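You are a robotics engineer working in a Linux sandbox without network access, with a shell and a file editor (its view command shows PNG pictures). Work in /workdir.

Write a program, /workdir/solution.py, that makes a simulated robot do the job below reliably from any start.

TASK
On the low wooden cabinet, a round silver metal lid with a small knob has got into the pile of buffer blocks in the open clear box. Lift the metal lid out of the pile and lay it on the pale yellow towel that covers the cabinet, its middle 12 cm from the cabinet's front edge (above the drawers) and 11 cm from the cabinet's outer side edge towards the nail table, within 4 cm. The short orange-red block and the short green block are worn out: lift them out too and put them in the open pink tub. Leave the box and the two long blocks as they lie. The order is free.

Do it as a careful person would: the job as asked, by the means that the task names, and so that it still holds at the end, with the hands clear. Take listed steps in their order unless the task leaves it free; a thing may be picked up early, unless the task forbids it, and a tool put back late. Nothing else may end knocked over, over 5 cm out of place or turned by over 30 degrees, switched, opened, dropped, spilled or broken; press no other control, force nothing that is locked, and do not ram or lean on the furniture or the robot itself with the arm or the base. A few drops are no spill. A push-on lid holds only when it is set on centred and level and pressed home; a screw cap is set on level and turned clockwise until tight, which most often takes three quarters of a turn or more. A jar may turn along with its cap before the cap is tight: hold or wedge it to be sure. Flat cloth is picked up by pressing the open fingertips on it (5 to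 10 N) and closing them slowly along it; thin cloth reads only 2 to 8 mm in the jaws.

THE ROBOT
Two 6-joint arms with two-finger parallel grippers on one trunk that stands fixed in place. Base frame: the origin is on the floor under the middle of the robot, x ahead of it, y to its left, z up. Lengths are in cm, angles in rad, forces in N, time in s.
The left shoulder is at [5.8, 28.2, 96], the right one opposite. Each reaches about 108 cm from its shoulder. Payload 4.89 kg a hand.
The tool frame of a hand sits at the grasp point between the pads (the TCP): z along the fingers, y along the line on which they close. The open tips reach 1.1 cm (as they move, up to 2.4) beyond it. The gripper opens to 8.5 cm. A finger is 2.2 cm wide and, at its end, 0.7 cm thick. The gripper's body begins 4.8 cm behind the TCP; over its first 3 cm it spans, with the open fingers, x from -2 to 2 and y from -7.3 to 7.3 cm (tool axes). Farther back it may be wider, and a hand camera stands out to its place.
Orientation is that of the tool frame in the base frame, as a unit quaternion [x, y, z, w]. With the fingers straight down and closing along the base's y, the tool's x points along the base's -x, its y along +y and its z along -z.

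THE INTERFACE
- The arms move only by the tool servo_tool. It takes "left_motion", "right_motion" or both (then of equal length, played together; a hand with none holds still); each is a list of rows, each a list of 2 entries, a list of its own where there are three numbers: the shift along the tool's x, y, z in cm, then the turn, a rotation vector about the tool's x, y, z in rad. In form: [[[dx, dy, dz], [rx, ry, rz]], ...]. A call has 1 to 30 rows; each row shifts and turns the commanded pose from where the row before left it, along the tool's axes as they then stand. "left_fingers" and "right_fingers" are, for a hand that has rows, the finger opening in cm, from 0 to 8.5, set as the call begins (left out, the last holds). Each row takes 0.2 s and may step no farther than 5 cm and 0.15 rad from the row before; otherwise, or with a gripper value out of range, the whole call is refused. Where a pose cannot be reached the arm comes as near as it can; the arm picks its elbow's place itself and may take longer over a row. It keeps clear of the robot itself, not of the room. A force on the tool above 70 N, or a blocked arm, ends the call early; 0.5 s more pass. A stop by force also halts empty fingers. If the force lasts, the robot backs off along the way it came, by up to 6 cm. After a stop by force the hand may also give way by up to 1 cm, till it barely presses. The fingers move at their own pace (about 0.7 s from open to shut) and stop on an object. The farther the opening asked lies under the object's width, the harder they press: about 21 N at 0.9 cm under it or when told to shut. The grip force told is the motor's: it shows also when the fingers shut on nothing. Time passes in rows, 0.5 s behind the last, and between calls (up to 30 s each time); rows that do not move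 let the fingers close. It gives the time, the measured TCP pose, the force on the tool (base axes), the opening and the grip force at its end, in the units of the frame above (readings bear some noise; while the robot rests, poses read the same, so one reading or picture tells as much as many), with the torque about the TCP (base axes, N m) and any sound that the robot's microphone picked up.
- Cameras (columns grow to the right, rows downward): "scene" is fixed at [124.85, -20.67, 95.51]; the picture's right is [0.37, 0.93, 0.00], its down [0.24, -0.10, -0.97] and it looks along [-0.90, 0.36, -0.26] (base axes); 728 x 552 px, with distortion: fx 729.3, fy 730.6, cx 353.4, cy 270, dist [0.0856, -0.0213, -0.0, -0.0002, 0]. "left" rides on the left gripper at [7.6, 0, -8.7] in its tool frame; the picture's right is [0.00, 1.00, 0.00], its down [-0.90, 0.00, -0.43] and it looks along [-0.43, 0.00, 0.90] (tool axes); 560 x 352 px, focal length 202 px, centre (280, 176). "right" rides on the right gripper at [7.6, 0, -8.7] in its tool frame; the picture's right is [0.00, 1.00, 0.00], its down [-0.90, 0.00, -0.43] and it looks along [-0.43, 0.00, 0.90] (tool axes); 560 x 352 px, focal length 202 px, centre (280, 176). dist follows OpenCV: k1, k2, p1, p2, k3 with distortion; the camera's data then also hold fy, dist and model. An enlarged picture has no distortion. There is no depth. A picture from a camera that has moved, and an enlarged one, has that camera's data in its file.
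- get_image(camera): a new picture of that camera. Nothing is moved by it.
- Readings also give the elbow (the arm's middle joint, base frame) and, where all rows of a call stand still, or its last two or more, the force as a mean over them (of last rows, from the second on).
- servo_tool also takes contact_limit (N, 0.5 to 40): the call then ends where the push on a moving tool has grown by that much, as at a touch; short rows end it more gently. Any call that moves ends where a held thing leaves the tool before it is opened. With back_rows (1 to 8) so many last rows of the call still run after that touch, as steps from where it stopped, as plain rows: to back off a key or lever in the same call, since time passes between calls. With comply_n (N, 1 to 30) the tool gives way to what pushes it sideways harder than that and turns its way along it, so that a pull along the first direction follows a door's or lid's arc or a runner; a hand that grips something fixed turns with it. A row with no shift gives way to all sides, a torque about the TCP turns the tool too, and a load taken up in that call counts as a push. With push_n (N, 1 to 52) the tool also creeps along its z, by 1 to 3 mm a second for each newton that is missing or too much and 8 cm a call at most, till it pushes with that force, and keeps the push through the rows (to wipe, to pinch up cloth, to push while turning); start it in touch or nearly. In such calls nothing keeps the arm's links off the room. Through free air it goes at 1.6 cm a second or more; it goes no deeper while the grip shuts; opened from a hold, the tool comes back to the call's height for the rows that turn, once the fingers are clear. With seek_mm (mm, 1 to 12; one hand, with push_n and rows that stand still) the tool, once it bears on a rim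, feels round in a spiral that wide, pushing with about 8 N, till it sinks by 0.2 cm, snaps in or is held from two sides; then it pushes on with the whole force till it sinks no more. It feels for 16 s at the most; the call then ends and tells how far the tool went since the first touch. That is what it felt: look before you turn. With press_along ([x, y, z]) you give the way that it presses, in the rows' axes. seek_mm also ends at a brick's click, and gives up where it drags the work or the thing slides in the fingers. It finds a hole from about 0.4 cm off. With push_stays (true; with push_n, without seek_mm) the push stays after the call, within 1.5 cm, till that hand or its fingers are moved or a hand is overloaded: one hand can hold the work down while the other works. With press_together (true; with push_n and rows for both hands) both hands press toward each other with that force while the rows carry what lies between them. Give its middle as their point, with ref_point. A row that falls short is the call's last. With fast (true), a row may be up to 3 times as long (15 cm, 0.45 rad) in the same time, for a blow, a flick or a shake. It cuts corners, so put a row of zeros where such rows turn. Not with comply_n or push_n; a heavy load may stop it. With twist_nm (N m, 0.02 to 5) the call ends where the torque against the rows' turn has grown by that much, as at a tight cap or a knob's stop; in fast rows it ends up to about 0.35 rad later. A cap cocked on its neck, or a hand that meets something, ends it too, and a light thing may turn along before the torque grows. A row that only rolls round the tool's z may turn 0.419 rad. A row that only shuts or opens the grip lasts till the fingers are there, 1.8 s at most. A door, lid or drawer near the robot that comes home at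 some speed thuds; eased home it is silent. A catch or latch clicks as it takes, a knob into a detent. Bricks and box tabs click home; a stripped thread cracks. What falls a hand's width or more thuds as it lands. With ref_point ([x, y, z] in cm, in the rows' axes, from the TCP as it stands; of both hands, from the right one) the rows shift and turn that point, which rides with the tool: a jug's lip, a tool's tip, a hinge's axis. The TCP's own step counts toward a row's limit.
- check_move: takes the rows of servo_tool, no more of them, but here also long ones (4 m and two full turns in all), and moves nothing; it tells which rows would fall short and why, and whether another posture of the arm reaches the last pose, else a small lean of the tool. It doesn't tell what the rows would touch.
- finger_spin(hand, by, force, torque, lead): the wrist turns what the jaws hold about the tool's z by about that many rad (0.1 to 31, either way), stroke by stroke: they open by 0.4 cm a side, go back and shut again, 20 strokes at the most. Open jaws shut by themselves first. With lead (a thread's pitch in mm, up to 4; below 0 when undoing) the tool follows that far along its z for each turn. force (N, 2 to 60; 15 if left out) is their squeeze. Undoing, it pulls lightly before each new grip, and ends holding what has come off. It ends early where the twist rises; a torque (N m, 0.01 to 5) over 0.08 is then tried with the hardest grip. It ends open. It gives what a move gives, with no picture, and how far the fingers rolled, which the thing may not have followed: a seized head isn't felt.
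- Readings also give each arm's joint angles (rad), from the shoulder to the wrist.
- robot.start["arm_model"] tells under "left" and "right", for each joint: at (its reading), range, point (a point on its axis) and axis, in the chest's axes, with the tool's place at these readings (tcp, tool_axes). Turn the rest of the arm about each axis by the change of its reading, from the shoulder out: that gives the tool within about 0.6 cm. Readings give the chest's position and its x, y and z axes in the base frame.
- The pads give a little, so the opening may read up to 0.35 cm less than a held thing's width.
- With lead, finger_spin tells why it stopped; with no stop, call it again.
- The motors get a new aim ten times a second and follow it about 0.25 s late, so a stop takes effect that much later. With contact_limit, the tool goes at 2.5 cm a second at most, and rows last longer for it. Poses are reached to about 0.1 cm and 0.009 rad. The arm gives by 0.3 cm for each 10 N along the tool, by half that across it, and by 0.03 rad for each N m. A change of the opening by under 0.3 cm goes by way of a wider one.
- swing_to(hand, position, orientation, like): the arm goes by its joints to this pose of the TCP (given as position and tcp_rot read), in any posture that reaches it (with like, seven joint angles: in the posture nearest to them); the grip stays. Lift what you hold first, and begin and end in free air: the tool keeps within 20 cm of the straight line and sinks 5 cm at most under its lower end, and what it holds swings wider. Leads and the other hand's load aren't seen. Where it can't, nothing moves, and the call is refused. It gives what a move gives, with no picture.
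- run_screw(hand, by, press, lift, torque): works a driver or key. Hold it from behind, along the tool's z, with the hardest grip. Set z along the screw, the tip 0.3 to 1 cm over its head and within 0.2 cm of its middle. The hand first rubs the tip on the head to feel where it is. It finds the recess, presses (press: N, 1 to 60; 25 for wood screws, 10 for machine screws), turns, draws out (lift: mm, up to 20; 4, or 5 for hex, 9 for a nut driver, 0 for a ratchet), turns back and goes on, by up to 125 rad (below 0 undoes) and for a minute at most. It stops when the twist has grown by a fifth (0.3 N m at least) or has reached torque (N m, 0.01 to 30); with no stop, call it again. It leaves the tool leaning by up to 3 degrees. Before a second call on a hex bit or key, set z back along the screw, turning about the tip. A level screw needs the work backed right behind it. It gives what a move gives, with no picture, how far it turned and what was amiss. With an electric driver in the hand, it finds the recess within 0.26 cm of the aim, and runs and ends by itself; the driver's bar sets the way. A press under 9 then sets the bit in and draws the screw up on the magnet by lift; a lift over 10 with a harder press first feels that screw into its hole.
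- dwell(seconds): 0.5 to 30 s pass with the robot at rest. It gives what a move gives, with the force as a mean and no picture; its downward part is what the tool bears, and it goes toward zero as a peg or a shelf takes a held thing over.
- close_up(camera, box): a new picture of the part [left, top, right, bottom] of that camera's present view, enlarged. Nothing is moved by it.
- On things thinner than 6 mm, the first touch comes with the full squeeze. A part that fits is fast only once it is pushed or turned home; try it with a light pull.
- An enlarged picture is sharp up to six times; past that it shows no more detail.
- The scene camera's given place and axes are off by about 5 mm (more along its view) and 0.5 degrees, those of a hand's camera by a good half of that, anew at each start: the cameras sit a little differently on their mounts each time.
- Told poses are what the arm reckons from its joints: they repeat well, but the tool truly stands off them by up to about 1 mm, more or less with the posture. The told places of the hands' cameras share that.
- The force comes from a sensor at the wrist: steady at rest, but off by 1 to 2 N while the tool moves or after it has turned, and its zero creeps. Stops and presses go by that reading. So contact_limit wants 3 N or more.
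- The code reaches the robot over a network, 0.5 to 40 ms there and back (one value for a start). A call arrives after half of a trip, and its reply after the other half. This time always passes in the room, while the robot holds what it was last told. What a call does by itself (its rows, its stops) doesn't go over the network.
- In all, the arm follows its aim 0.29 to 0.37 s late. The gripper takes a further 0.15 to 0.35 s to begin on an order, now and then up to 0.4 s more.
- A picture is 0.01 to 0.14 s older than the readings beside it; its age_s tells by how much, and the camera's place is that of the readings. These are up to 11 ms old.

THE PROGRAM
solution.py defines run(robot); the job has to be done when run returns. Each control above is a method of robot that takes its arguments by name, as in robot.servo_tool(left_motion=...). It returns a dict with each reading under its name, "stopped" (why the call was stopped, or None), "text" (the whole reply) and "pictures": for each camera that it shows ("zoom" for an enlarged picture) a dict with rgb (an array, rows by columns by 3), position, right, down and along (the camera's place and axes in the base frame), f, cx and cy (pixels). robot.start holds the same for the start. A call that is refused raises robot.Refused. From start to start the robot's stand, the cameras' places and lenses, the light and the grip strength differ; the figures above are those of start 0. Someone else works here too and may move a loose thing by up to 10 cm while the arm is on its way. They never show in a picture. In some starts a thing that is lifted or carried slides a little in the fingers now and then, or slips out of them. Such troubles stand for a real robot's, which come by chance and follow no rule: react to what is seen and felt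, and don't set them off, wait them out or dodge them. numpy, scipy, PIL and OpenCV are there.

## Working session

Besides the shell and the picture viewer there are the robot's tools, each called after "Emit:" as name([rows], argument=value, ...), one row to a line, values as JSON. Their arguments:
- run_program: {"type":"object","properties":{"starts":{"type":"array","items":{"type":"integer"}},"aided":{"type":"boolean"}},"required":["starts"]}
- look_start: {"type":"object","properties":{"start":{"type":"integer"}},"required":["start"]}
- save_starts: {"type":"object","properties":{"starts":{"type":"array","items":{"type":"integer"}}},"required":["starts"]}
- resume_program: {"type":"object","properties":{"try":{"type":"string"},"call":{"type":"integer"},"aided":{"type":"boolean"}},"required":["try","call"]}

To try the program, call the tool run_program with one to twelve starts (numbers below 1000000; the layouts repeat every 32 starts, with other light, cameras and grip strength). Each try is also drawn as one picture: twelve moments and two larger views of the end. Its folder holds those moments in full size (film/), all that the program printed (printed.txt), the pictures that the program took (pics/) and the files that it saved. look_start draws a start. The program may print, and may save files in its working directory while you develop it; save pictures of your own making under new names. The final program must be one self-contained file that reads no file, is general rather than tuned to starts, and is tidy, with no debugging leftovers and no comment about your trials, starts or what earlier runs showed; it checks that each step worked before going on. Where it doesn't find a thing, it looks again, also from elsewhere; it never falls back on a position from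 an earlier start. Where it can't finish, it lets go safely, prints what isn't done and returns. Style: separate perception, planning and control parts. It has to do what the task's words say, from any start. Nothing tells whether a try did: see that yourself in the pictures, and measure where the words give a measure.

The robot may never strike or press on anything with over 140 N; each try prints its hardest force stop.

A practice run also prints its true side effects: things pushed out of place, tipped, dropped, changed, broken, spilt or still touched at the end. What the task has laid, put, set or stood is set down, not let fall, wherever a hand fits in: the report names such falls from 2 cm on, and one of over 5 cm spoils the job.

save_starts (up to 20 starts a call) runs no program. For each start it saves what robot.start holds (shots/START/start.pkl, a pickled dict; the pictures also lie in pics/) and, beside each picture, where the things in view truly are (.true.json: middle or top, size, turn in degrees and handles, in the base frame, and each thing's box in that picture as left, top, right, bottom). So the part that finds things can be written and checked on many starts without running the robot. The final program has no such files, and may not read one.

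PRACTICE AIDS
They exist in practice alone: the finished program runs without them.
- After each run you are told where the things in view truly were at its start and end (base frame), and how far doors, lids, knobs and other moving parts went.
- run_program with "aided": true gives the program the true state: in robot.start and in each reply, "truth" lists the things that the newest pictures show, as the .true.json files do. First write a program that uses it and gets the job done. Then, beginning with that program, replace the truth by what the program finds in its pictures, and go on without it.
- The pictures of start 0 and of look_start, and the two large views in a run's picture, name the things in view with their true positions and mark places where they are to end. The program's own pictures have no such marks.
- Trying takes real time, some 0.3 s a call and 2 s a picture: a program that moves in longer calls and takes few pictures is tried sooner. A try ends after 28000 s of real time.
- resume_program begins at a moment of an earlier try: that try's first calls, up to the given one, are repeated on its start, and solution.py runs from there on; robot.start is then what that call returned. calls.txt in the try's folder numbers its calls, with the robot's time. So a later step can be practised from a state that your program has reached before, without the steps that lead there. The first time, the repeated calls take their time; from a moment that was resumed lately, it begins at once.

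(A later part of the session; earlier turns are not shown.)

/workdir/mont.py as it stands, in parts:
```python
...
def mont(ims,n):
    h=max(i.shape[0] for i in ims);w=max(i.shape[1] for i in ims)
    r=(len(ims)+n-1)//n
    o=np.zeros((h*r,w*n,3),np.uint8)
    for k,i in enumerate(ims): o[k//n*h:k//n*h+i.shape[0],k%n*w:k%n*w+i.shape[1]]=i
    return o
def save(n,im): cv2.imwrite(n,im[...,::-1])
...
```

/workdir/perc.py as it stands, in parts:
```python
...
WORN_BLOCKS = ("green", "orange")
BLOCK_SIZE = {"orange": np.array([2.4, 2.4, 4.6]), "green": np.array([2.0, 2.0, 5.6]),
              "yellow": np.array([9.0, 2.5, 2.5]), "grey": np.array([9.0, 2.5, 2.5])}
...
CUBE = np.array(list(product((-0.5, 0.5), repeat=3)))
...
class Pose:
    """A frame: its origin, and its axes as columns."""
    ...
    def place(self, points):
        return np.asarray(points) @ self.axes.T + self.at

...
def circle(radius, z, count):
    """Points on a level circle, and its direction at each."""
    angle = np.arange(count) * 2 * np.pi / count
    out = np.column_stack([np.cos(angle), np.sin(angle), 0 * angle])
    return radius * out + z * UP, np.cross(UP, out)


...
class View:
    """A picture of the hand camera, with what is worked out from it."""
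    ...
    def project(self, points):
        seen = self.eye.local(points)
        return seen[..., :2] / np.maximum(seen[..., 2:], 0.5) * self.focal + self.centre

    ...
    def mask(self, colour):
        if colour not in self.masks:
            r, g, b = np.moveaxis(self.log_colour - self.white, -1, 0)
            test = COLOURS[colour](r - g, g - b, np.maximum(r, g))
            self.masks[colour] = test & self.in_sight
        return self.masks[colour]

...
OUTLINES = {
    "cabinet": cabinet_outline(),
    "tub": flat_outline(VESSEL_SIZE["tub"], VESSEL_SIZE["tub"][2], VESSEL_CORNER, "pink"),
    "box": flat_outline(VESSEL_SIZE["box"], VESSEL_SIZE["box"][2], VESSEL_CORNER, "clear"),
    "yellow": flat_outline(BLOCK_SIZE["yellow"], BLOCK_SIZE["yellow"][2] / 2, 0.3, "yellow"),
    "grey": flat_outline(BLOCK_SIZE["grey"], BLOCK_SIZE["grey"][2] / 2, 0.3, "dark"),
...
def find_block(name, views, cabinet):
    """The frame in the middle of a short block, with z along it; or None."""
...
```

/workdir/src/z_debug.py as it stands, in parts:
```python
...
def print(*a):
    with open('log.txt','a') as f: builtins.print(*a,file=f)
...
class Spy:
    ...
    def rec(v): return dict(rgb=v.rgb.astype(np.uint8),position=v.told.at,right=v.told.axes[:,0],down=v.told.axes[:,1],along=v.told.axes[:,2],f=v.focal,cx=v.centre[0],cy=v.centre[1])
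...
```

```bash
cd /workdir && cat src/c_plan.py src/z_debug.py build.sh
```

```text
# ======================================================================================
# Planning
# ======================================================================================

AMPLE_ROOM = 0.6        # more clearance than this earns a plan nothing
LEAST_ROOM = -0.25      # loose things may be brushed by this much when there is no other way
ROOM_MERIT = 6.0        # worth of a cm of clearance
WRIST_YAW = 125         # degrees either way
WRIST_BOXES = [(CAMERA_ON_TOOL + [0, 0, -1.5], np.array([4.5, 5.0, 5.0])),
               (np.array([0, 0, -22.0]), np.array([11.0, 11.0, 16.0]))]


def box_surface(size, step=0.5):
    points = grid(*[span(side / 2, step) for side in size])
    return points[np.isclose(abs(points), size / 2).any(1)]


def vessel_surface(size):
    rings = []
    for z in np.linspace(VESSEL_FLOOR, size[2], 14):
        inset = VESSEL_WALL + VESSEL_TAPER * (1 - z / size[2])
        half = np.r_[size[:2] / 2 - inset - VESSEL_CORNER, np.inf]
        ring = rectangle(*(size[:2] - 2 * inset), z, 0.5)[0]
        core = np.clip(ring, -half, half)
        rings.append(core + VESSEL_CORNER * unit(ring - core))
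    return np.concatenate(rings + [rectangle(*size, 0.5, VESSEL_CORNER)[0]])


def cabinet_surface():
    points = grid(span(CABINET_DEPTH / 2, 0.7), span(CABINET_WIDTH / 2, 0.7),
                  np.linspace(0.5, CABINET_WALL_HEIGHT, 6))
    return points[(abs(points[:, 1]) > CABINET_WIDTH / 2 - CABINET_WALL)
                  | (points[:, 0] > CABINET_DEPTH / 2 - CABINET_WALL)]


def lid_surface():
    rings = ((LID_RADIUS, 0), (LID_RADIUS, LID_RIM_HEIGHT), (LID_TOP_RADIUS, LID_TOP_HEIGHT),
             (2.0, LID_TOP_HEIGHT), (1.3, LID_TOP_HEIGHT), (2.0, 0), (KNOB_RADIUS, KNOB_HEIGHT),
             (0.8 * KNOB_RADIUS, LID_HEIGHT))
    return joined(*[circle(radius, z, 36) for radius, z in rings])[0]


SURFACES = {"cabinet": cabinet_surface(), "lid": lid_surface(),
            **{name: box_surface(size) for name, size in BLOCK_SIZE.items()},
            **{name: vessel_surface(size) for name, size in VESSEL_SIZE.items()}}


@dataclass(frozen=True)
class Plan:
    """A pose of the tool at which to grip or to let go."""
    tool: Pose
    width: float
    opening: float
    merit: float


def lid_goal(cabinet):
    return cabinet.place([GOAL_FROM_FRONT - CABINET_DEPTH / 2,
                          GOAL_FROM_SIDE - CABINET_WIDTH / 2, 0])


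def is_over(point, vessel, scene):
    return vessel in scene and (abs(scene[vessel].local(point)) < VESSEL_SIZE[vessel] / 2)[:2].all()


def floor_under(point, scene):
    inside = any(is_over(point, vessel, scene) for vessel in VESSEL_SIZE)
    return scene["cabinet"].at[2] + VESSEL_FLOOR * inside


def is_done(name, scene):
    """Whether a thing is seen at rest where the task wants it."""
    if name not in scene:
        return False
    pose = scene[name]
    if name == "lid":
        miss = pose.at - lid_goal(scene["cabinet"])
        return np.hypot(*miss[:2]) < GOAL_TOLERANCE - 0.4 and miss[2] < 0.8 and pose.axes[2, 2] > 0.97
    foot = pose.place(SURFACES[name])[:, 2].min() - floor_under(pose.at, scene)
    return is_over(pose.at, "tub", scene) and foot < 1.0


def obstacles(scene, without, near, within=20):
    points = np.concatenate([pose.place(SURFACES[name])
                             for name, pose in scene.items() if name != without])
    return points[np.hypot(*(points - near)[:, :2].T) < within]


def hand_room(plan, points, floor):
    """The least gap between the open hand and things around it, on its way in and at the pose."""
    room = np.inf
    local = plan.tool.local(points)
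    for middle, size in hand_boxes(plan.opening) + WRIST_BOXES:
        near = local[(abs(local[:, :2] - middle[:2]) < size[:2] / 2 + 2).all(1)]
        room = min(room, box_distance(near, middle - 3 * UP, size + 6 * UP).min(initial=np.inf))
    lowest = min(plan.tool.place(middle + CUBE * size)[:, 2].min()
                 for middle, size in hand_boxes(plan.opening) + hand_boxes(plan.width) + WRIST_BOXES)
    return room if lowest > floor + 0.25 else -np.inf


def within_wrist(axes, most_lean):
    yaw, *lean = hand_angles(axes)
    return abs(yaw) <= WRIST_YAW and np.hypot(*lean) <= most_lean


def rank(plans, room_of, count=6):
    """The best few plans by their own merit and the room that they leave."""
    ranked = []
    for plan in sorted(plans, key=lambda plan: -plan.merit):
        if len(ranked) >= count and plan.merit + ROOM_MERIT * AMPLE_ROOM <= ranked[count - 1][0]:
            break
        room = room_of(plan)
        if room > LEAST_ROOM:
            ranked.append((plan.merit + ROOM_MERIT * min(room, AMPLE_ROOM), plan))
            ranked.sort(key=lambda entry: -entry[0])
    return [plan for _, plan in ranked]


def grip_axes(approach, across):
    approach = unit(approach - across * (approach @ across))
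    return np.column_stack([np.cross(across, approach), across, approach])


def grips_at(point, axes, beyond, width, merit):
    """Plans, with a wide and a narrow opening, that put the shut tips so far beyond a point."""
    tool = Pose(point + axes[:, 2] * (beyond - tip_reach(width)), axes)
    yaw, *lean = hand_angles(axes)
    merit -= abs(yaw + 45) / 400 + np.hypot(*lean) / 100
    return [Plan(tool, width, min(width + spare, FULL_OPENING), merit - cost)
            for spare, cost in ((1.7, 0.0), (0.9, 0.9))]


def block_grips(name, pose):
    size, surface = BLOCK_SIZE[name], pose.place(SURFACES[name])
    for axis, sign, pitch, roll in product(range(3), (1, -1), (0, 20, -20, 35, -35), (0, 15, -15)):
        across = sign * pose.axes[:, axis]
        if abs(across[2]) > 0.7:
            continue
        axes = grip_axes(-UP, across) @ turn([0, 1, 0], pitch) @ turn([1, 0, 0], roll)
        if not within_wrist(axes, 42):
            continue
        face = surface[np.isclose(SURFACES[name][:, axis], size[axis] / 2)]
        offsets = [0] if axis == 2 else np.linspace(-1, 1, 5) * (size[2] / 2 - 0.8)
        for offset, beyond in product(offsets, (1.5, 1.1, 0.7, 0.3, -0.1)):
            point = pose.place(offset * UP)
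            x, _, z = ((face - point) @ axes).T
            area = np.mean((abs(x) < 1.15) & (abs(z - beyond + 1.9) < 1.9)) * size.prod() / size[axis]
            lever = np.hypot(*(point - pose.at)[:2])
            if area > 1.2 and z.min() > beyond - 3.5:
                merit = 0.5 * min(area, 4.5) - 0.3 * lever - abs(roll) / 15 - abs(pitch) / 50
                yield from grips_at(point, axes, beyond, size[axis], merit)


def knob_grips(pose):
    for spin, pitch in product(range(0, 360, 15), (0, 15, -15, 30, -30)):
        normal = pose.axes[:, 2]
        level = unit(np.cross(normal, UP)) if normal[2] < 0.99 else pose.axes[:, 0]
        across = turn(normal, spin) @ level
        axes = grip_axes(-normal, across) @ turn([0, 1, 0], pitch)
        if within_wrist(axes, 50):
            lean = np.radians(abs(pitch))
            beyond = (KNOB_HEIGHT - LID_TOP_HEIGHT - 0.45 - 1.1 * np.sin(lean)) / np.cos(lean)
            yield from grips_at(pose.place(KNOB_HEIGHT * UP), axes, beyond, 2 * KNOB_RADIUS,
                                -2 * abs(across[2]) - abs(pitch) / 15)


def rim_grips(pose):
    """For a lid on its back: across its rim."""
    for spin, pitch in product(range(0, 360, 15), range(-60, 61, 15)):
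        normal = pose.axes[:, 2]
        level = unit(np.cross(normal, UP)) if normal[2] > -0.99 else pose.axes[:, 0]
        across = turn(normal, spin) @ level
        axes = grip_axes(-UP, across) @ turn([0, 1, 0], pitch)
        if within_wrist(axes, 62):
            yield from grips_at(pose.place(LID_RIM_HEIGHT / 2 * UP), axes, 0.8, 2 * LID_RADIUS,
                                -2 * abs(across[2]))


def plan_grips(name, scene):
    """Ways to grip a thing, best first."""
    pose = scene[name]
    if name == "lid":
        plans = knob_grips(pose) if knob_is_up(pose) else rim_grips(pose)
    else:
        plans = block_grips(name, pose)
    points, floor = obstacles(scene, name, pose.at), floor_under(pose.at, scene)
    return rank(plans, lambda plan: hand_room(plan, points, floor))


@dataclass(frozen=True)
class Load:
    """A thing in the hand: its pose in the tool frame and the opening that it keeps."""
    name: str
    pose: Pose
    width: float

    @property
    def points(self):
        return self.pose.place(SURFACES[self.name])

    def level_axes(self, yaw):
        """Tool axes at which the thing would rest flat."""
        if self.name == "lid":
            up = self.pose.axes[:, 2] * -np.sign(self.pose.axes[2, 2])
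        else:
            up = min((sign * axis for axis in self.pose.axes.T for sign in (1, -1)),
                     key=lambda axis: axis[2])
        return hand_axes(yaw) @ turn_between(up, -UP)

    def hang(self, axes):
        """How far the thing reaches under the TCP."""
        return -(self.points @ axes[2]).min()

    def room(self, tool, points):
        """The least level gap between the thing and points around it."""
        pose = tool.then(self.pose)
        if self.name == "lid":
            return np.hypot(*(points - pose.at)[:, :2].T).min(initial=np.inf) - LID_RADIUS
        beside = pose.local(points * [1, 1, 0] + pose.at[2] * UP)
        return box_distance(beside, 0, BLOCK_SIZE[self.name]).min(initial=np.inf)


def load_after_grip(name, pose, tool, width):
    """How a thing sits in the hand once the pads have centred and squared it."""
    held = tool.inverse().then(pose)
    if name != "lid":
        across = max((sign * axis for axis in held.axes.T for sign in (1, -1)),
                     key=lambda axis: axis[1])
        held = Pose(held.at, turn_between(across, [0, 1, 0]) @ held.axes)
    return Load(name, Pose(held.at * [1, 0, 1], held.axes), width)


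def goal_spots(name, scene):
    """Where a thing may be put, as (point, hand yaw, merit)."""
    if name == "lid":
        return [(lid_goal(scene["cabinet"]) + shift, yaw, -0.5 * np.linalg.norm(shift) - abs(yaw) / 200)
                for shift in grid(span(3, 0.5), span(3, 0.5), [0]) for yaw in range(-90, 91, 45)
                if np.linalg.norm(shift) < GOAL_TOLERANCE - 0.8]
    tub = scene["tub"]
    tub_yaw = np.degrees(np.arctan2(tub.axes[1, 0], tub.axes[0, 0]))
    yaws = [((tub_yaw + turned + 180) % 360 - 180, 0.0 if turned % 180 == 90 else 0.4)
            for turned in range(0, 360, 45)]
    return [(tub.place([x, y, VESSEL_FLOOR]), yaw,
             -0.3 * np.hypot(x, abs(y) - 2.1) - 0.01 * y - cost - abs(yaw + 45) / 400)
            for x, y in product(span(2.1, 0.7), span(2.8, 0.7)) for yaw, cost in yaws]


def spare_spots(scene, near):
    """Places on the towel for a thing that cannot go where it belongs."""
    points = scene["cabinet"].place(grid(span(10, 2), span(16, 2), [0]))
    return [(point, yaw, -0.05 * np.hypot(*(point - near)[:2])) for point in points
            for yaw in (0, -90) if not any(is_over(point, vessel, scene) for vessel in VESSEL_SIZE)]


def plan_releases(load, spots, scene):
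    """Ways to set the load down at one of the spots, best first."""
    plans = []
    for point, yaw, merit in spots:
        axes = load.level_axes(yaw)
        if within_wrist(axes, 62):
            tool = Pose(point - axes @ load.pose.at, axes).at_height(point[2] + load.hang(axes))
            plans.append(Plan(tool, load.width, min(load.width + 1.3, FULL_OPENING), merit))

    def room_of(plan):
        points = everything[np.hypot(*(everything - plan.tool.at)[:, :2].T) < 20]
        load_room = load.room(plan.tool, points)
        if load_room < 0.2:
            return -np.inf
        return min(load_room - 0.3, hand_room(plan, points, floor_under(plan.tool.at, scene) - 0.2))

    everything = obstacles(scene, load.name, scene["cabinet"].at, np.inf)
    return rank(plans, room_of)


def clear_height(scene, without):
    """A level over the tops of all things on the cabinet."""
    tops = obstacles(scene, without, scene["cabinet"].at, np.inf)[:, 2]
    return max(tops.max(), scene["cabinet"].at[2] + VESSEL_SIZE["box"][2]) + 1.4


def stand_off(tool, height):
    """The pose back along the fingers, by 4 cm at least, at which the tips are over a height."""
    rise = height + 3.0 - tool.at[2]
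    return tool.shifted(-tool.axes[:, 2] * max(4.0, rise / -tool.axes[2, 2]))




# ---------------- practice harness (never part of the final program) ----------------
import builtins, pickle, time, traceback
def print(*a):
    with open('log.txt','a') as f: builtins.print(*a,file=f)
np.set_printoptions(precision=2,suppress=True,linewidth=200)
TN={'lid':'plug','tub':'pink tub','box':'clear tool box',**{c:c+' buffer block' for c in BLOCK_SIZE}}
class Spy:
    def __init__(s,r): s.r=r; s.start=r.start; s.Refused=r.Refused; s.T={}; s.shots=[]; s.last=r.start; s.n=0; s.job=None; s.surveys=[]
    def __getattr__(s,n):
        def f(**k):
            o=getattr(s.r,n)(**k); s.n+=1
            if o.get('pictures'):
                for t in o.get('truth') or []: s.T[t['name']]=t
            if n=='servo_tool':
                s.last=o; ex=[l[:110] for l in o['text'].split('\n') if not l.startswith(('left','right','chest','time'))]
                print(f"  #{s.n} t={o['time_s']}",o['right_position'],hand_angles(Rotation.from_quat(o['right_tcp_rot']).as_matrix()).round(),o['right_contact_force'],o['right_grip_width'],'feel' if 'contact_limit' in k else '',*ex)
            if n=='check_move' and 'every' not in o['text']: print('  check',o['text'][:150])
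            return o
        return f
def err(spy,n,p):
    t=spy.T.get(TN.get(n)); off={'lid':1.35,'tub':2.1,'box':3.3}.get(n,0)
    return f"{n} {p.place([0,0,off])} t{np.degrees(np.arccos(np.clip(p.axes[2,2],-1,1))):.0f}"+(f" err {p.place([0,0,off])-t['centre']} t{t['tilt']}" if t else '')
_run=run
def run(robot):
    spy=Spy(robot)
    def wrap(cls,name,after):
        old=getattr(cls,name)
        def new(self,*a,**k):
            o=old(self,*a,**k); after(self,o,*a); return o
        setattr(cls,name,new)
    def rec(v): return dict(rgb=v.rgb.astype(np.uint8),position=v.told.at,right=v.told.axes[:,0],down=v.told.axes[:,1],along=v.told.axes[:,2],f=v.focal,cx=v.centre[0],cy=v.centre[1])
    def looked(e,v,*a):
        v.index=len(spy.shots); spy.shots.append(dict(pic=rec(v),mount=e.mount,white=e.white,hidden=v.hidden,truth=dict(spy.T),who=traceback.extract_stack()[-3].name,call=spy.n))
    wrap(Eye,'look',looked)
    wrap(Job,'look_round',lambda j,vs,*a: spy.surveys.append([v.index for v in vs]))
    def sv(j,o,*a):
        spy.cab=(j.scene['cabinet'].at,j.scene['cabinet'].axes)
        print('SURVEY goal',lid_goal(j.scene['cabinet']),'missing',[n for n in THINGS if n not in j.scene],' | '.join(err(spy,n,p) for n,p in j.scene.items() if n in ('lid','green','orange','tub')))
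    wrap(Job,'survey',sv)
    wrap(Job,'first_in_reach',lambda j,p,pl,w: print('PLAN',len(pl),p and (p.tool.at,hand_angles(p.tool.axes).round(),float(p.width),float(p.opening),round(float(p.merit),2))))
    wrap(Job,'check_tub',lambda j,o: print('TUB',o))
    g=globals(); oc=g['confirm']
    def conf(n,*a):
        p=oc(n,*a); print('CONFIRM',p and err(spy,n,p)); return p
    g['confirm']=conf
    if 'inject' in g: g['inject'](spy)
    t0=time.process_time()
    try: _run(spy)
    except Exception: print(traceback.format_exc()); raise
    finally:
        print('cpu',round(time.process_time()-t0,1)); pickle.dump(dict(shots=spy.shots,surveys=spy.surveys,cab=spy.__dict__.get('cab')),open('rec.pkl','wb'))
#!/bin/bash
cd /workdir; cat src/a_head.py src/b_perc.py src/c_plan.py src/d_ctrl.py > perc.py; cat perc.py "$@" > solution.py; python3 -c "import solution"
```

```bash
cd /workdir && cat src/d_ctrl.py
```

```text
# ======================================================================================
# Control
# ======================================================================================

STILL = [[0.0, 0.0, 0.0], [0.0, 0.0, 0.0]]
MOST_ROWS = 30
MOST_TURN = 0.13


class Arm:
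    """Moves one hand through poses given in the base frame."""

    def __init__(self, robot, side):
        self.robot, self.side, self.reading = robot, side, robot.start

    @property
    def pose(self):
        return Pose(np.array(self.reading[f"{self.side}_position"], float),
                    Rotation.from_quat(self.reading[f"{self.side}_tcp_rot"]).as_matrix())

    @property
    def opening(self):
        return self.reading[f"{self.side}_grip_width"]

    def rows(self, poses, step, most_turn=MOST_TURN):
        """Rows along straight lines through the poses; the wrist never takes the far way round."""
        rows, last = [], self.pose
        for goal in poses:
            start, first, final = last, hand_angles(last.axes), hand_angles(goal.axes)
            swing = np.radians(abs(final[0] - first[0]) + np.hypot(*(final - first)[1:]))
            count = int(np.ceil(max(np.linalg.norm(goal.at - start.at) / step, swing / most_turn, 1)))
            for share in np.arange(1, count + 1) / count:
                pose = Pose(start.at + share * (goal.at - start.at),
                            hand_axes(*(first + share * (final - first))))
                row = last.inverse().then(pose)
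                rows.append([row.at.tolist(), Rotation.from_matrix(row.axes).as_rotvec().tolist()])
                last = pose
        return rows

    def servo(self, rows, opening=None, **options):
        """Play rows; whether they ran to their end."""
        if opening is not None:
            options[f"{self.side}_fingers"] = float(opening)
        for first in range(0, len(rows), MOST_ROWS):
            motion = {f"{self.side}_motion": rows[first:first + MOST_ROWS]}
            self.reading = self.robot.servo_tool(**motion, **options)
            if self.reading["stopped"]:
                return False
        return True

    def move(self, *poses, step=3.5, opening=None):
        """Go through free air; whether the hand got there."""
        self.servo(self.rows(poses, step) + [STILL] * 2, opening)
        return np.linalg.norm(self.pose.at - poses[-1].at) < 0.6

    def feel(self, pose, step):
        """Go slowly toward a pose and stop at a touch; whether there was one."""
        return not self.servo(self.rows([pose], step), contact_limit=4.0)

    def set_fingers(self, opening):
        self.servo([STILL] * 3, opening)

    def can_reach(self, *poses):
        reply = self.robot.check_move(**{f"{self.side}_motion": self.rows(poses, 15.0, 0.6)})
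        return "fall short" not in reply["text"]


class Eye:
    """Takes views with the camera on an arm's hand."""

    def __init__(self, robot, arm):
        self.robot, self.arm = robot, arm
        self.mount, self.white = np.zeros(6), None
        self.lens = View(robot.start["pictures"][arm.side], self.mount, None, [])
        self.lens_tool = arm.pose

    def look(self, at=None, radius=None, load=None):
        """The whole view, or the part of it that shows a ball about a point, enlarged."""
        tool = self.arm.pose
        if at is None:
            picture = self.robot.get_image(camera=self.arm.side)["pictures"][self.arm.side]
        else:
            point, size = self.lens_tool.place(tool.local(at)), self.lens.size
            half = size * np.clip(radius * self.lens.pixels_per_cm(point) / size[1], 0.1, 0.5)
            middle = np.clip(self.lens.project(point), half, size - half)
            box = np.rint(np.r_[middle - half, middle + half]).astype(int).tolist()
            picture = self.robot.close_up(camera=self.arm.side, box=box)["pictures"]["zoom"]
        hidden = [middle + CUBE * size for middle, size in hand_boxes(self.arm.opening)[:-1]]
        hidden += [load.points] if load else []
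        return View(picture, self.mount, self.white, [tool.place(points) for points in hidden])


# ======================================================================================
# The job
# ======================================================================================

LEFT_HAND_REST = np.array([45.0, 45.0, 104.0])
LOOKOUT_HEIGHT = 98.0
# Pairs of places before the robot from which the hand searches for the cabinet.
LOOKOUTS = (((58, -20), (58, 4)), ((72, 4), (72, -20)), ((48, -45), (48, -22)), ((45, 0), (45, 20)))
# Hand angles, distance from the towel and sideways shift of the calibrating views.
CALIBRATION_VIEWS = (((0, 0, 0), 19, (0, 0)), ((0, 0, 0), 26, (-5, 16)), ((0, -22, 0), 19, (0, 0)),
                     ((0, 0, -32), 20, (0, 0)), ((-80, 32, 0), 20, (0, 0)), ((-100, 0, 0), 22, (-8, 0)))
# Places of the TCP in the cabinet's frame, and the hand's yaw: the usual round and two others.
SURVEYS = ((((-3, -10, 29), 0), ((-5, 13, 28), 0), ((2, 6, 25), -90)),
           (((-10, 6, 24), -90), ((3, -10, 25), -90), ((-9, -6, 26), -45), ((2, 2, 27), 0)),
           (((-8, 2, 22), 0), ((0, 10, 22), -45), ((0, -12, 24), -45)))
MOST_ATTEMPTS = 6


class Stuck(Exception):
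    """The job cannot go on."""


class Job:
    def __init__(self, robot):
        self.arm, self.other_arm = Arm(robot, "right"), Arm(robot, "left")
        self.eye = Eye(robot, self.arm)
        self.scene, self.views, self.load = {}, [], None

    def remaining(self):
        return [name for name in ("lid",) + WORN_BLOCKS if not is_done(name, self.scene)]

    def work(self):
        self.park_other_arm()
        self.locate_cabinet(self.calibrate_camera(*self.search_towel()))
        attempts = dict.fromkeys(("lid",) + WORN_BLOCKS, 0)
        self.survey(self.views)
        while True:
            names = [name for name in self.remaining() if attempts[name] < MOST_ATTEMPTS
                     and name in self.scene and (name == "lid" or "tub" in self.scene)]
            if not names:
                return
            name = min(names, key=lambda name: attempts[name] // 2)
            attempts[name] += 1
            if self.pick_up(name):
                self.deliver()
            self.withdraw()
            self.survey()

    # ---- Looking ----------------------------------------------------------------------

    def park_other_arm(self):
        pose = self.other_arm.pose
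        if not self.other_arm.move(pose.at_height(LEFT_HAND_REST[2]), Pose(LEFT_HAND_REST, pose.axes)):
            raise Stuck("the left hand could not be moved out of the way")

    def search_towel(self):
        """The towel's middle, and a bare spot on it."""
        self.arm.move(self.arm.pose.at_height(LOOKOUT_HEIGHT), opening=FULL_OPENING)
        for places in LOOKOUTS:
            views = []
            for place in places:
                self.arm.move(Pose(np.r_[place, LOOKOUT_HEIGHT], FINGERS_DOWN))
                views.append(self.eye.look())
            towel = find_towel(views)
            if towel is not None:
                middle, views[0].white = towel
                self.eye.white = views[0].white
                return middle, barest_spot(views[0], middle)
        raise Stuck("the towel on the cabinet was not found")

    def calibrate_camera(self, middle, spot):
        """Find how the camera sits on the hand; gives the towel's middle at its true height."""
        for farther in (0, 4):
            views = []
            for angles, distance, shift in CALIBRATION_VIEWS:
                aim = Pose(spot + np.r_[shift, 0], hand_axes(*angles))
                self.arm.move(Pose(aim.place([-3, 0, -distance - farther]), aim.axes))
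                views.append(self.eye.look(spot, 14))
            result = calibrate(views, spot)
            if result is not None:
                self.eye.mount, height = result
                return np.r_[middle[:2], height]
        raise Stuck("the hand camera could not be calibrated on the towel")

    def look_round(self, frame, stations):
        views = []
        for place, yaw in stations:
            self.arm.move(frame.then(Pose(np.array(place, float), hand_axes(yaw))), opening=FULL_OPENING)
            below = self.arm.pose.place([2, 0, place[2]])
            views.append(self.eye.look(frame.place([-4, 0, 0]) if yaw == 0 else below, 20))
        return views

    def locate_cabinet(self, near):
        for stations in SURVEYS:
            self.views = self.look_round(Pose(near, np.eye(3)), stations)
            cabinet = find_cabinet(self.views, near)
            if cabinet is not None:
                self.scene["cabinet"] = cabinet
                return
        raise Stuck("the cabinet's edges were not found")

    def survey(self, views=None):
        """Find all things anew, looking from elsewhere for those that do not show."""
        cabinet, found, self.views = self.scene["cabinet"], {}, {}
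        for stations in SURVEYS:
            views = views or self.look_round(cabinet, stations)
            for name in THINGS:
                pose = None if name in found else find_thing(name, views, cabinet)
                if pose is not None:
                    found[name], self.views[name] = pose, views
            if all(name in found for name in THINGS if name not in ("yellow", "grey")):
                break
            views = None
        self.scene = {"cabinet": cabinet, **found}

    def check_tub(self):
        """With a load in hand, look whether the tub is still in its place; note where it is now."""
        above = self.arm.pose
        views = [self.eye.look(load=self.load)]
        if "tub" in self.scene and outline_fit("tub", views, self.scene["tub"]) > 0.5:
            return True
        cabinet = self.scene["cabinet"]
        for place in ((-4, -8, 0), (-4, 6, 0), (6, -2, 0)):
            self.arm.move(Pose(cabinet.place(place), self.load.level_axes(0)).at_height(above.at[2] + 2),
                          step=2.0)
            views = [*views[-1:], self.eye.look(load=self.load)]
            tub = find_vessel("tub", views, cabinet)
            if tub is not None or not self.still_holds():
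                self.scene.update({"tub": tub} if tub else {})
                break
        return False

    # ---- Handling ---------------------------------------------------------------------

    def still_holds(self):
        if self.load and self.arm.opening < self.load.width - 0.9:
            print(f"{LABELS[self.load.name]} slipped out of the fingers")
            self.load = None
        return self.load is not None

    def first_in_reach(self, plans, way_in):
        return next((plan for plan in plans[:12] if self.arm.can_reach(way_in(plan), plan.tool)), None)

    def pick_up(self, name):
        """Grip a thing and lift it clear; whether it is in the hand."""
        seen, height = self.scene[name], clear_height(self.scene, None)
        plan = self.first_in_reach(plan_grips(name, self.scene),
                                   lambda plan: stand_off(plan.tool, height))
        if plan is None:
            print(f"no free grip on {LABELS[name]}")
            return False
        ready = stand_off(plan.tool, height)
        if not self.arm.move(ready.shifted(3 * UP), ready, opening=plan.opening):
            return False
        pose = confirm(name, seen, self.views[name], self.eye.look(seen.at, 6.5))
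        if pose is None:
            print(f"{LABELS[name]} is no longer where it was seen")
            return False
        grip = pose.then(seen.inverse()).then(plan.tool)
        self.arm.move(stand_off(grip, height))
        if self.arm.feel(grip, 0.5) and np.linalg.norm(self.arm.pose.at - grip.at) > 0.5:
            print(f"the fingers met something on their way to {LABELS[name]}")
            return False
        self.arm.set_fingers(0)
        if abs(self.arm.opening - plan.width) > 0.6:
            print(f"the grip on {LABELS[name]} missed")
            self.arm.set_fingers(min(max(plan.opening, self.arm.opening + 1), FULL_OPENING))
            return False
        self.load = load_after_grip(name, pose, self.arm.pose, self.arm.opening)
        del self.scene[name]
        lifted = self.arm.pose.at_height(self.carrying_height(self.arm.pose.axes))
        self.arm.move(lifted, step=1.2)
        return self.still_holds()

    def carrying_height(self, axes):
        return clear_height(self.scene, None) + max(self.load.hang(axes), 3.0)

    def carry_over(self, spots):
        """Bring the load over the best of the spots; the plan for letting go there, or None."""
        height = self.carrying_height(self.arm.pose.axes)

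        def above(plan):
            return plan.tool.at_height(max(height, self.carrying_height(plan.tool.axes)))

        plan = self.first_in_reach(plan_releases(self.load, spots, self.scene), above)
        arrived = plan is not None and self.arm.move(above(plan), step=2.0)
        return plan if self.still_holds() and arrived else None

    def deliver(self):
        """Carry the load to where it belongs and set it down."""
        for _ in range(4):
            plan = self.still_holds() and self.carry_over(goal_spots(self.load.name, self.scene))
            if not plan or (self.check_tub() and self.set_down(plan)):
                return

    def set_down(self, plan):
        """Lower the load and let go; if it comes to bear too high up, lift it again instead."""
        above = self.arm.pose
        # The towel slides when it is pressed, so nothing is pushed down on it.
        press = 0.7 if is_over(plan.tool.at, "tub", self.scene) else -0.08
        touched = (self.arm.feel(plan.tool.shifted(0.8 * UP), 0.5)
                   or self.arm.feel(plan.tool.shifted(-press * UP), 0.15))
        if not self.still_holds():
            return False
        if touched and self.arm.pose.at[2] > plan.tool.at[2] + 1.6:
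            print(f"{LABELS[self.load.name]} met something on its way down")
            self.arm.move(above, step=1.5)
            return False
        self.arm.set_fingers(plan.opening)
        self.load = None
        return True

    def withdraw(self):
        """Set down whatever is still held, and take the hand up out of everything."""
        for _ in range(3):
            plan = self.still_holds() and self.carry_over(spare_spots(self.scene, self.arm.pose.at))
            if plan:
                self.set_down(plan)
        if self.still_holds():
            raise Stuck(f"no place was found to set {LABELS[self.load.name]} down")
        if "cabinet" in self.scene and self.arm.pose.at[2] < self.scene["cabinet"].at[2] + 18:
            out = stand_off(self.arm.pose, clear_height(self.scene, None) - 2)
            self.arm.move(out, out.at_height(max(out.at[2], self.scene["cabinet"].at[2] + 18)), step=2.0)


LABELS = {"lid": "the metal lid", "orange": "the orange-red block", "green": "the green block"}


def run(robot):
    job = Job(robot)
    for step in (job.work, job.withdraw):
        try:
            step()
        except (Stuck, robot.Refused) as trouble:
            print(f"cannot go on: {trouble}")
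    for name in job.remaining():
        place = "at its place on the towel" if name == "lid" else "in the pink tub"
        print(f"not done: {LABELS[name]} was not seen {place}")
    if not job.remaining():
        print("done: the lid lies at its place on the towel and both short blocks are in the tub")
```

View /workdir/runs/007_start4/film.png

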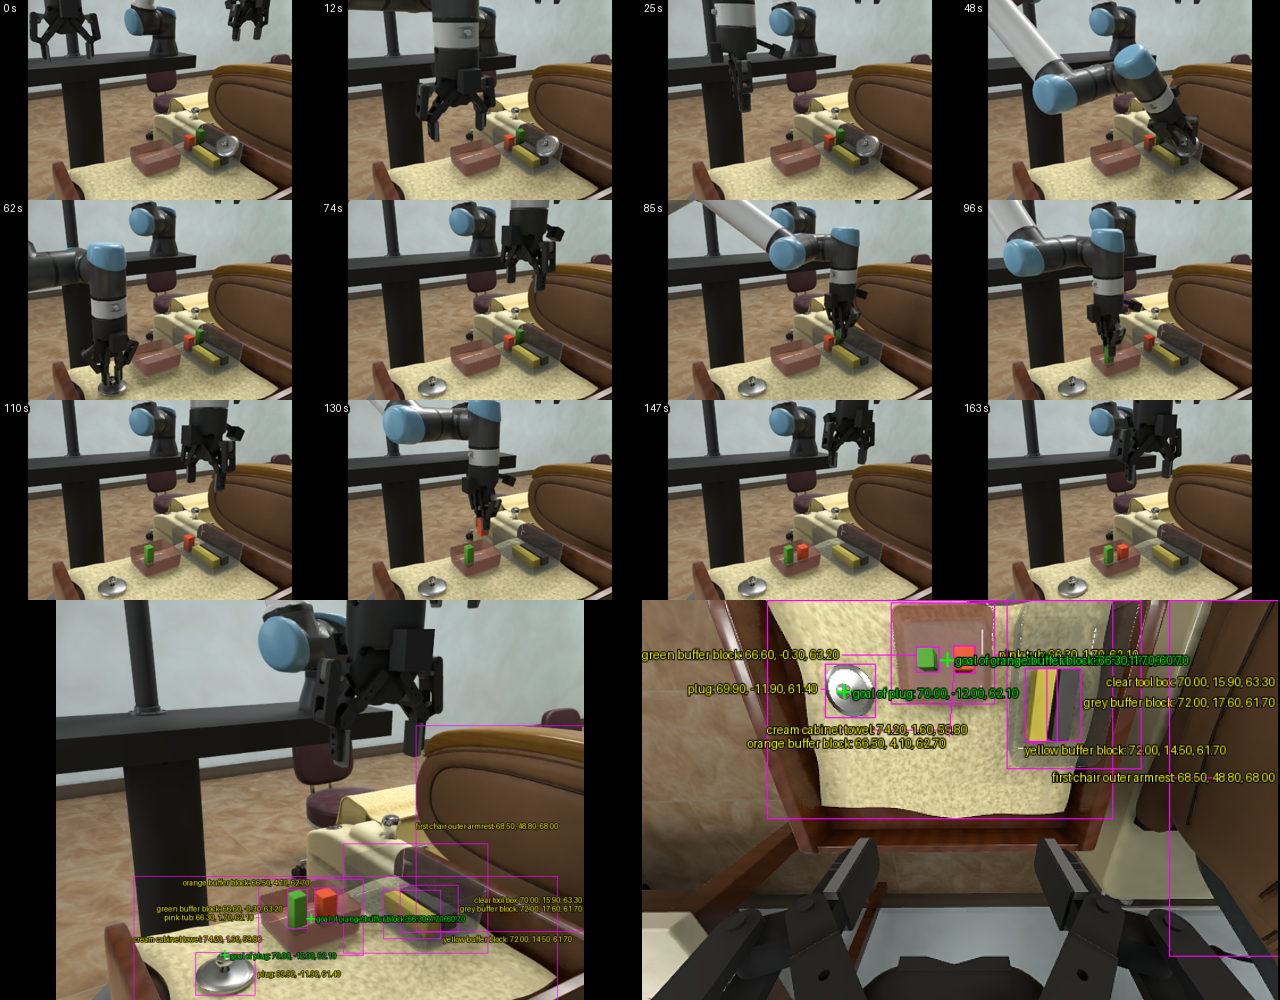

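```bash
cd /workdir && ls runs runs/007_start4 runs/007_start4/pics | head -120; cat mm.py mont.py t1.py
```

```text
runs:
003_start0
004_start0
005_start1
005_start11
005_start12
005_start13
005_start15
005_start2
005_start3
005_start4
005_start5
005_start6
005_start7
005_start8
006_start11
006_start13
006_start15
006_start4
006_start7
006_start8
007_start4

runs/007_start4:
calls.txt
film
film.png
log.txt
pics
printed.txt
rec.pkl
solution.py

runs/007_start4/pics:
000_left.json
000_left.png
000_right.json
000_right.png
000_scene.json
000_scene.png
005_right.json
005_right.png
007_right.json
007_right.png
010_zoom.json
010_zoom.png
012_zoom.json
012_zoom.png
014_zoom.json
014_zoom.png
017_zoom.json
017_zoom.png
019_zoom.json
019_zoom.png
022_zoom.json
022_zoom.png
024_zoom.json
024_zoom.png
027_zoom.json
027_zoom.png
029_zoom.json
029_zoom.png
033_zoom.json
033_zoom.png
042_right.json
042_right.png
050_zoom.json
050_zoom.png
052_zoom.json
052_zoom.png
055_zoom.json
055_zoom.png
058_zoom.json
058_zoom.png
068_right.json
068_right.png
076_zoom.json
076_zoom.png
078_zoom.json
078_zoom.png
081_zoom.json
081_zoom.png
085_zoom.json
085_zoom.png
094_right.json
094_right.png
101_zoom.json
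101_zoom.png
104_zoom.json
104_zoom.png
106_zoom.json
106_zoom.png
109_zoom.json
109_zoom.png
111_zoom.json
111_zoom.png
113_zoom.json
113_zoom.png
115_zoom.json
115_zoom.png
import sys,cv2
from mont import mont
out,n=sys.argv[1],int(sys.argv[2])
cv2.imwrite(out,mont([cv2.imread(f) for f in sys.argv[3:]],n))
import pickle,sys,numpy as np,cv2
def mont(ims,n):
    h=max(i.shape[0] for i in ims);w=max(i.shape[1] for i in ims)
    r=(len(ims)+n-1)//n
    o=np.zeros((h*r,w*n,3),np.uint8)
    for k,i in enumerate(ims): o[k//n*h:k//n*h+i.shape[0],k%n*w:k%n*w+i.shape[1]]=i
    return o
def save(n,im): cv2.imwrite(n,im[...,::-1])
if __name__=='__main__':
  for c in ['scene','right','left']:
    for b in range(2):
        ims=[]
        for s in range(b*16,b*16+16):
            im=pickle.load(open(f'shots/{s}/start.pkl','rb'))['pictures'][c]['rgb'].copy()
            im=cv2.resize(im,(480,int(480*im.shape[0]/im.shape[1])),interpolation=cv2.INTER_AREA)
            cv2.putText(im,str(s),(5,20),0,0.7,(255,255,0),2);ims.append(im)
        save(f'v/m_{c}{b}.png',mont(ims,4))
import pickle,time,sys
from perc import *
from mont import mont,save
np.set_printoptions(precision=2,suppress=True,linewidth=170)
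E=pickle.load(open('ba.pkl','rb'))
def mk(sh,mount,white):
    P=Pose(sh['p'],sh['R']); return View(sh['pic'],mount,white,[P.place(m+CUBE*s) for m,s in hand_boxes(sh['w'])[:-1]])
ims=[]
for s in (4,7,8,11,13,15):
    S=pickle.load(open(f'runs/006_start{s}/shots.pkl','rb')); T=S[0]['truth']; C=lambda n:np.array(T[n]['centre'])
    t0=time.time()
    mid,white=find_towel([mk(S[i],np.zeros(6),None) for i in (0,3)])
    spot=barest_spot(mk(S[0],np.zeros(6),white),mid)
    m,z=calibrate([mk(S[i],np.zeros(6),white) for i in (26,19,20,22,23,2,4)],spot)
    print(s,'towel',mid-C('cream cabinet towel'),'spot',spot-C('cream cabinet towel'),'mount err',(m-E[s][:6])[:3],round(z,2),round(time.time()-t0,1))
    mid[2]=z
    vs=[mk(S[i],m,white) for i in (2,4,6)]
    print('   light',[round(float(np.median((v.log_colour-white)[...,1][v.mask('towel')])),2) for v in vs+[mk(S[i],m,white) for i in (9,10,20,26)]])
    t0=time.time(); cab=find_cabinet(vs,mid); o=[f"cab {cab.place([-18.1+12,-24.3+11,0])-C('cream cabinet towel')-[-4.2,-13.6,0.2]} {outline_fit('cabinet',vs,cab):.2f} {time.time()-t0:.1f}s"]
    P={'cabinet':cab}
    for n,f,tn,off in (('tub',find_vessel,'pink tub',2.1),('box',find_vessel,'clear tool box',3.3),('yellow',find_long_block,'yellow buffer block',0),('grey',find_long_block,'grey buffer block',0),('lid',lambda n,v,c:find_lid(v,c),'plug',1.35),('orange',find_block,'orange buffer block',0),('green',find_block,'green buffer block',0)):
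        t0=time.time(); p=f(n,vs,cab); P[n]=p
        if p is None: o.append(n+' NONE'); continue
        o.append(f"{n} {p.place([0,0,off])-C(tn)} y{np.degrees(np.arctan2(p.axes[1,0],p.axes[0,0])):.0f} t{np.degrees(np.arccos(min(1,p.axes[2,2]))):.0f} {outline_fit(n,vs,p) if n in OUTLINES else 0:.2f} {time.time()-t0:.1f}s")
    print('   '+' | '.join(o[:4])+'\n   '+' | '.join(o[4:]))
    if s in (8,15):
      for v in vs[1:]+[mk(S[9],m,white)]:
        im=v.rgb.astype(np.uint8).copy(); im[v.edge_distance.min(0)==0]=255; im[~v.in_sight]//=3; im[~v.in_sight,2]+=80
        for n,p in P.items():
            if p is None: continue
            pts=OUTLINES[n].points if n in OUTLINES else CUBE*BLOCK_SIZE[n]
            if n=='lid': pts=np.r_[pts,OUTLINES['knob'].points]
            for u in v.project(p.place(pts)): cv2.circle(im,tuple(np.rint(u).astype(int).tolist()),1,(0,255,255),-1)
        ims.append(im)
save('v/a.png',mont(ims,3))
```

```bash
cd /workdir && cat > rp.py <<'EOF'
import pickle,sys,time,glob
from perc import *
from mont import mont,save
np.set_printoptions(precision=2,suppress=True,linewidth=190)
TN={'lid':'plug','tub':'pink tub','box':'clear tool box',**{c:c+' buffer block' for c in BLOCK_SIZE}}
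def load(d):
    R=pickle.load(open(d+'/rec.pkl','rb'))
    R['views']=[View(s['pic'],s['mount'],s['white'],s['hidden']) for s in R['shots']]
    R['cab']=Pose(*R['cab']); return R
def draw(v,P,masks=(),crop=None,k=1):
    im=v.rgb.astype(np.uint8).copy()
    im=cv2.resize(im,None,fx=k,fy=k,interpolation=cv2.INTER_CUBIC)
    for m in masks:
        cs,_=cv2.findContours(cv2.resize(np.uint8(v.mask(m)),None,fx=k,fy=k,interpolation=cv2.INTER_NEAREST),cv2.RETR_LIST,cv2.CHAIN_APPROX_NONE); cv2.drawContours(im,cs,-1,(255,255,255),1)
    pr=lambda p:np.rint((v.project(p)+.5)*k-.5).astype(int)
    for n,p in P.items():
        if p is None: continue
        n=n.rstrip('_')
        if n in OUTLINES:
            pts=OUTLINES[n].points
            if n=='lid': pts=np.r_[pts,OUTLINES['knob'].points]
            for u in pr(p.place(pts)): cv2.circle(im,tuple(u.tolist()),1,(0,255,255),-1)
        else:
            u=pr(p.place(CUBE*BLOCK_SIZE[n]))
            for i in range(8):
                for j in (1,2,4):
                    if not i&j: cv2.line(im,tuple(u[i].tolist()),tuple(u[i|j].tolist()),(0,0,255),1)
    if crop is not None:
        c=pr(crop[0]); h=crop[1]; im=cv2.copyMakeBorder(im,h,h,h,h,0); c=np.clip(c,0,[im.shape[1]-2*h,im.shape[0]-2*h]); im=im[c[1]:c[1]+2*h,c[0]:c[0]+2*h]
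    return im
def desc(n,p,T=None):
    if p is None: return n+' NONE'
    off={'lid':1.35,'tub':2.1,'box':3.3}.get(n,0); c=p.place([0,0,off]); t=(T or {}).get(TN[n])
    return f"{n} {c-t['centre'] if t else c} t{np.degrees(np.arccos(np.clip(p.axes[2,2],-1,1))):.0f}"+(f"/{t['tilt']}" if t else '')
EOF
cat > t4.py <<'EOF'
from rp import *
R=load('runs/007_start4'); ims=[]
for sv in R['surveys']:
    vs=[R['views'][i] for i in sv]; T=R['shots'][sv[-1]]['truth']
    P={n:find_block(n,vs,R['cab']) for n in WORN_BLOCKS}
    print([desc(n,p,T) for n,p in P.items()])
    for v in vs[:3]: ims.append(draw(v,P,WORN_BLOCKS,(np.array(T[TN['green']]['centre']),150),3))
save('v/a.png',mont(ims[:3]+ims[6:],3))
EOF
python3 t4.py
```

```text
['green [-0.11  0.02  0.25] t0/0', 'orange [-0.1   0.16  1.58] t0/0']
['green [-0.1   0.06  0.23] t0/0', 'orange [-0.1   0.21  1.44] t0/0']
['green [-0.08  0.18  0.74] t0/0', 'orange [-0.08  0.09  0.07] t0/0']
['green NONE', 'orange [-0.05  0.06  0.12] t0/0']
['green [-0.15  0.01 -0.03] t0/0', 'orange [-0.07  0.05  0.12] t0/0']
```

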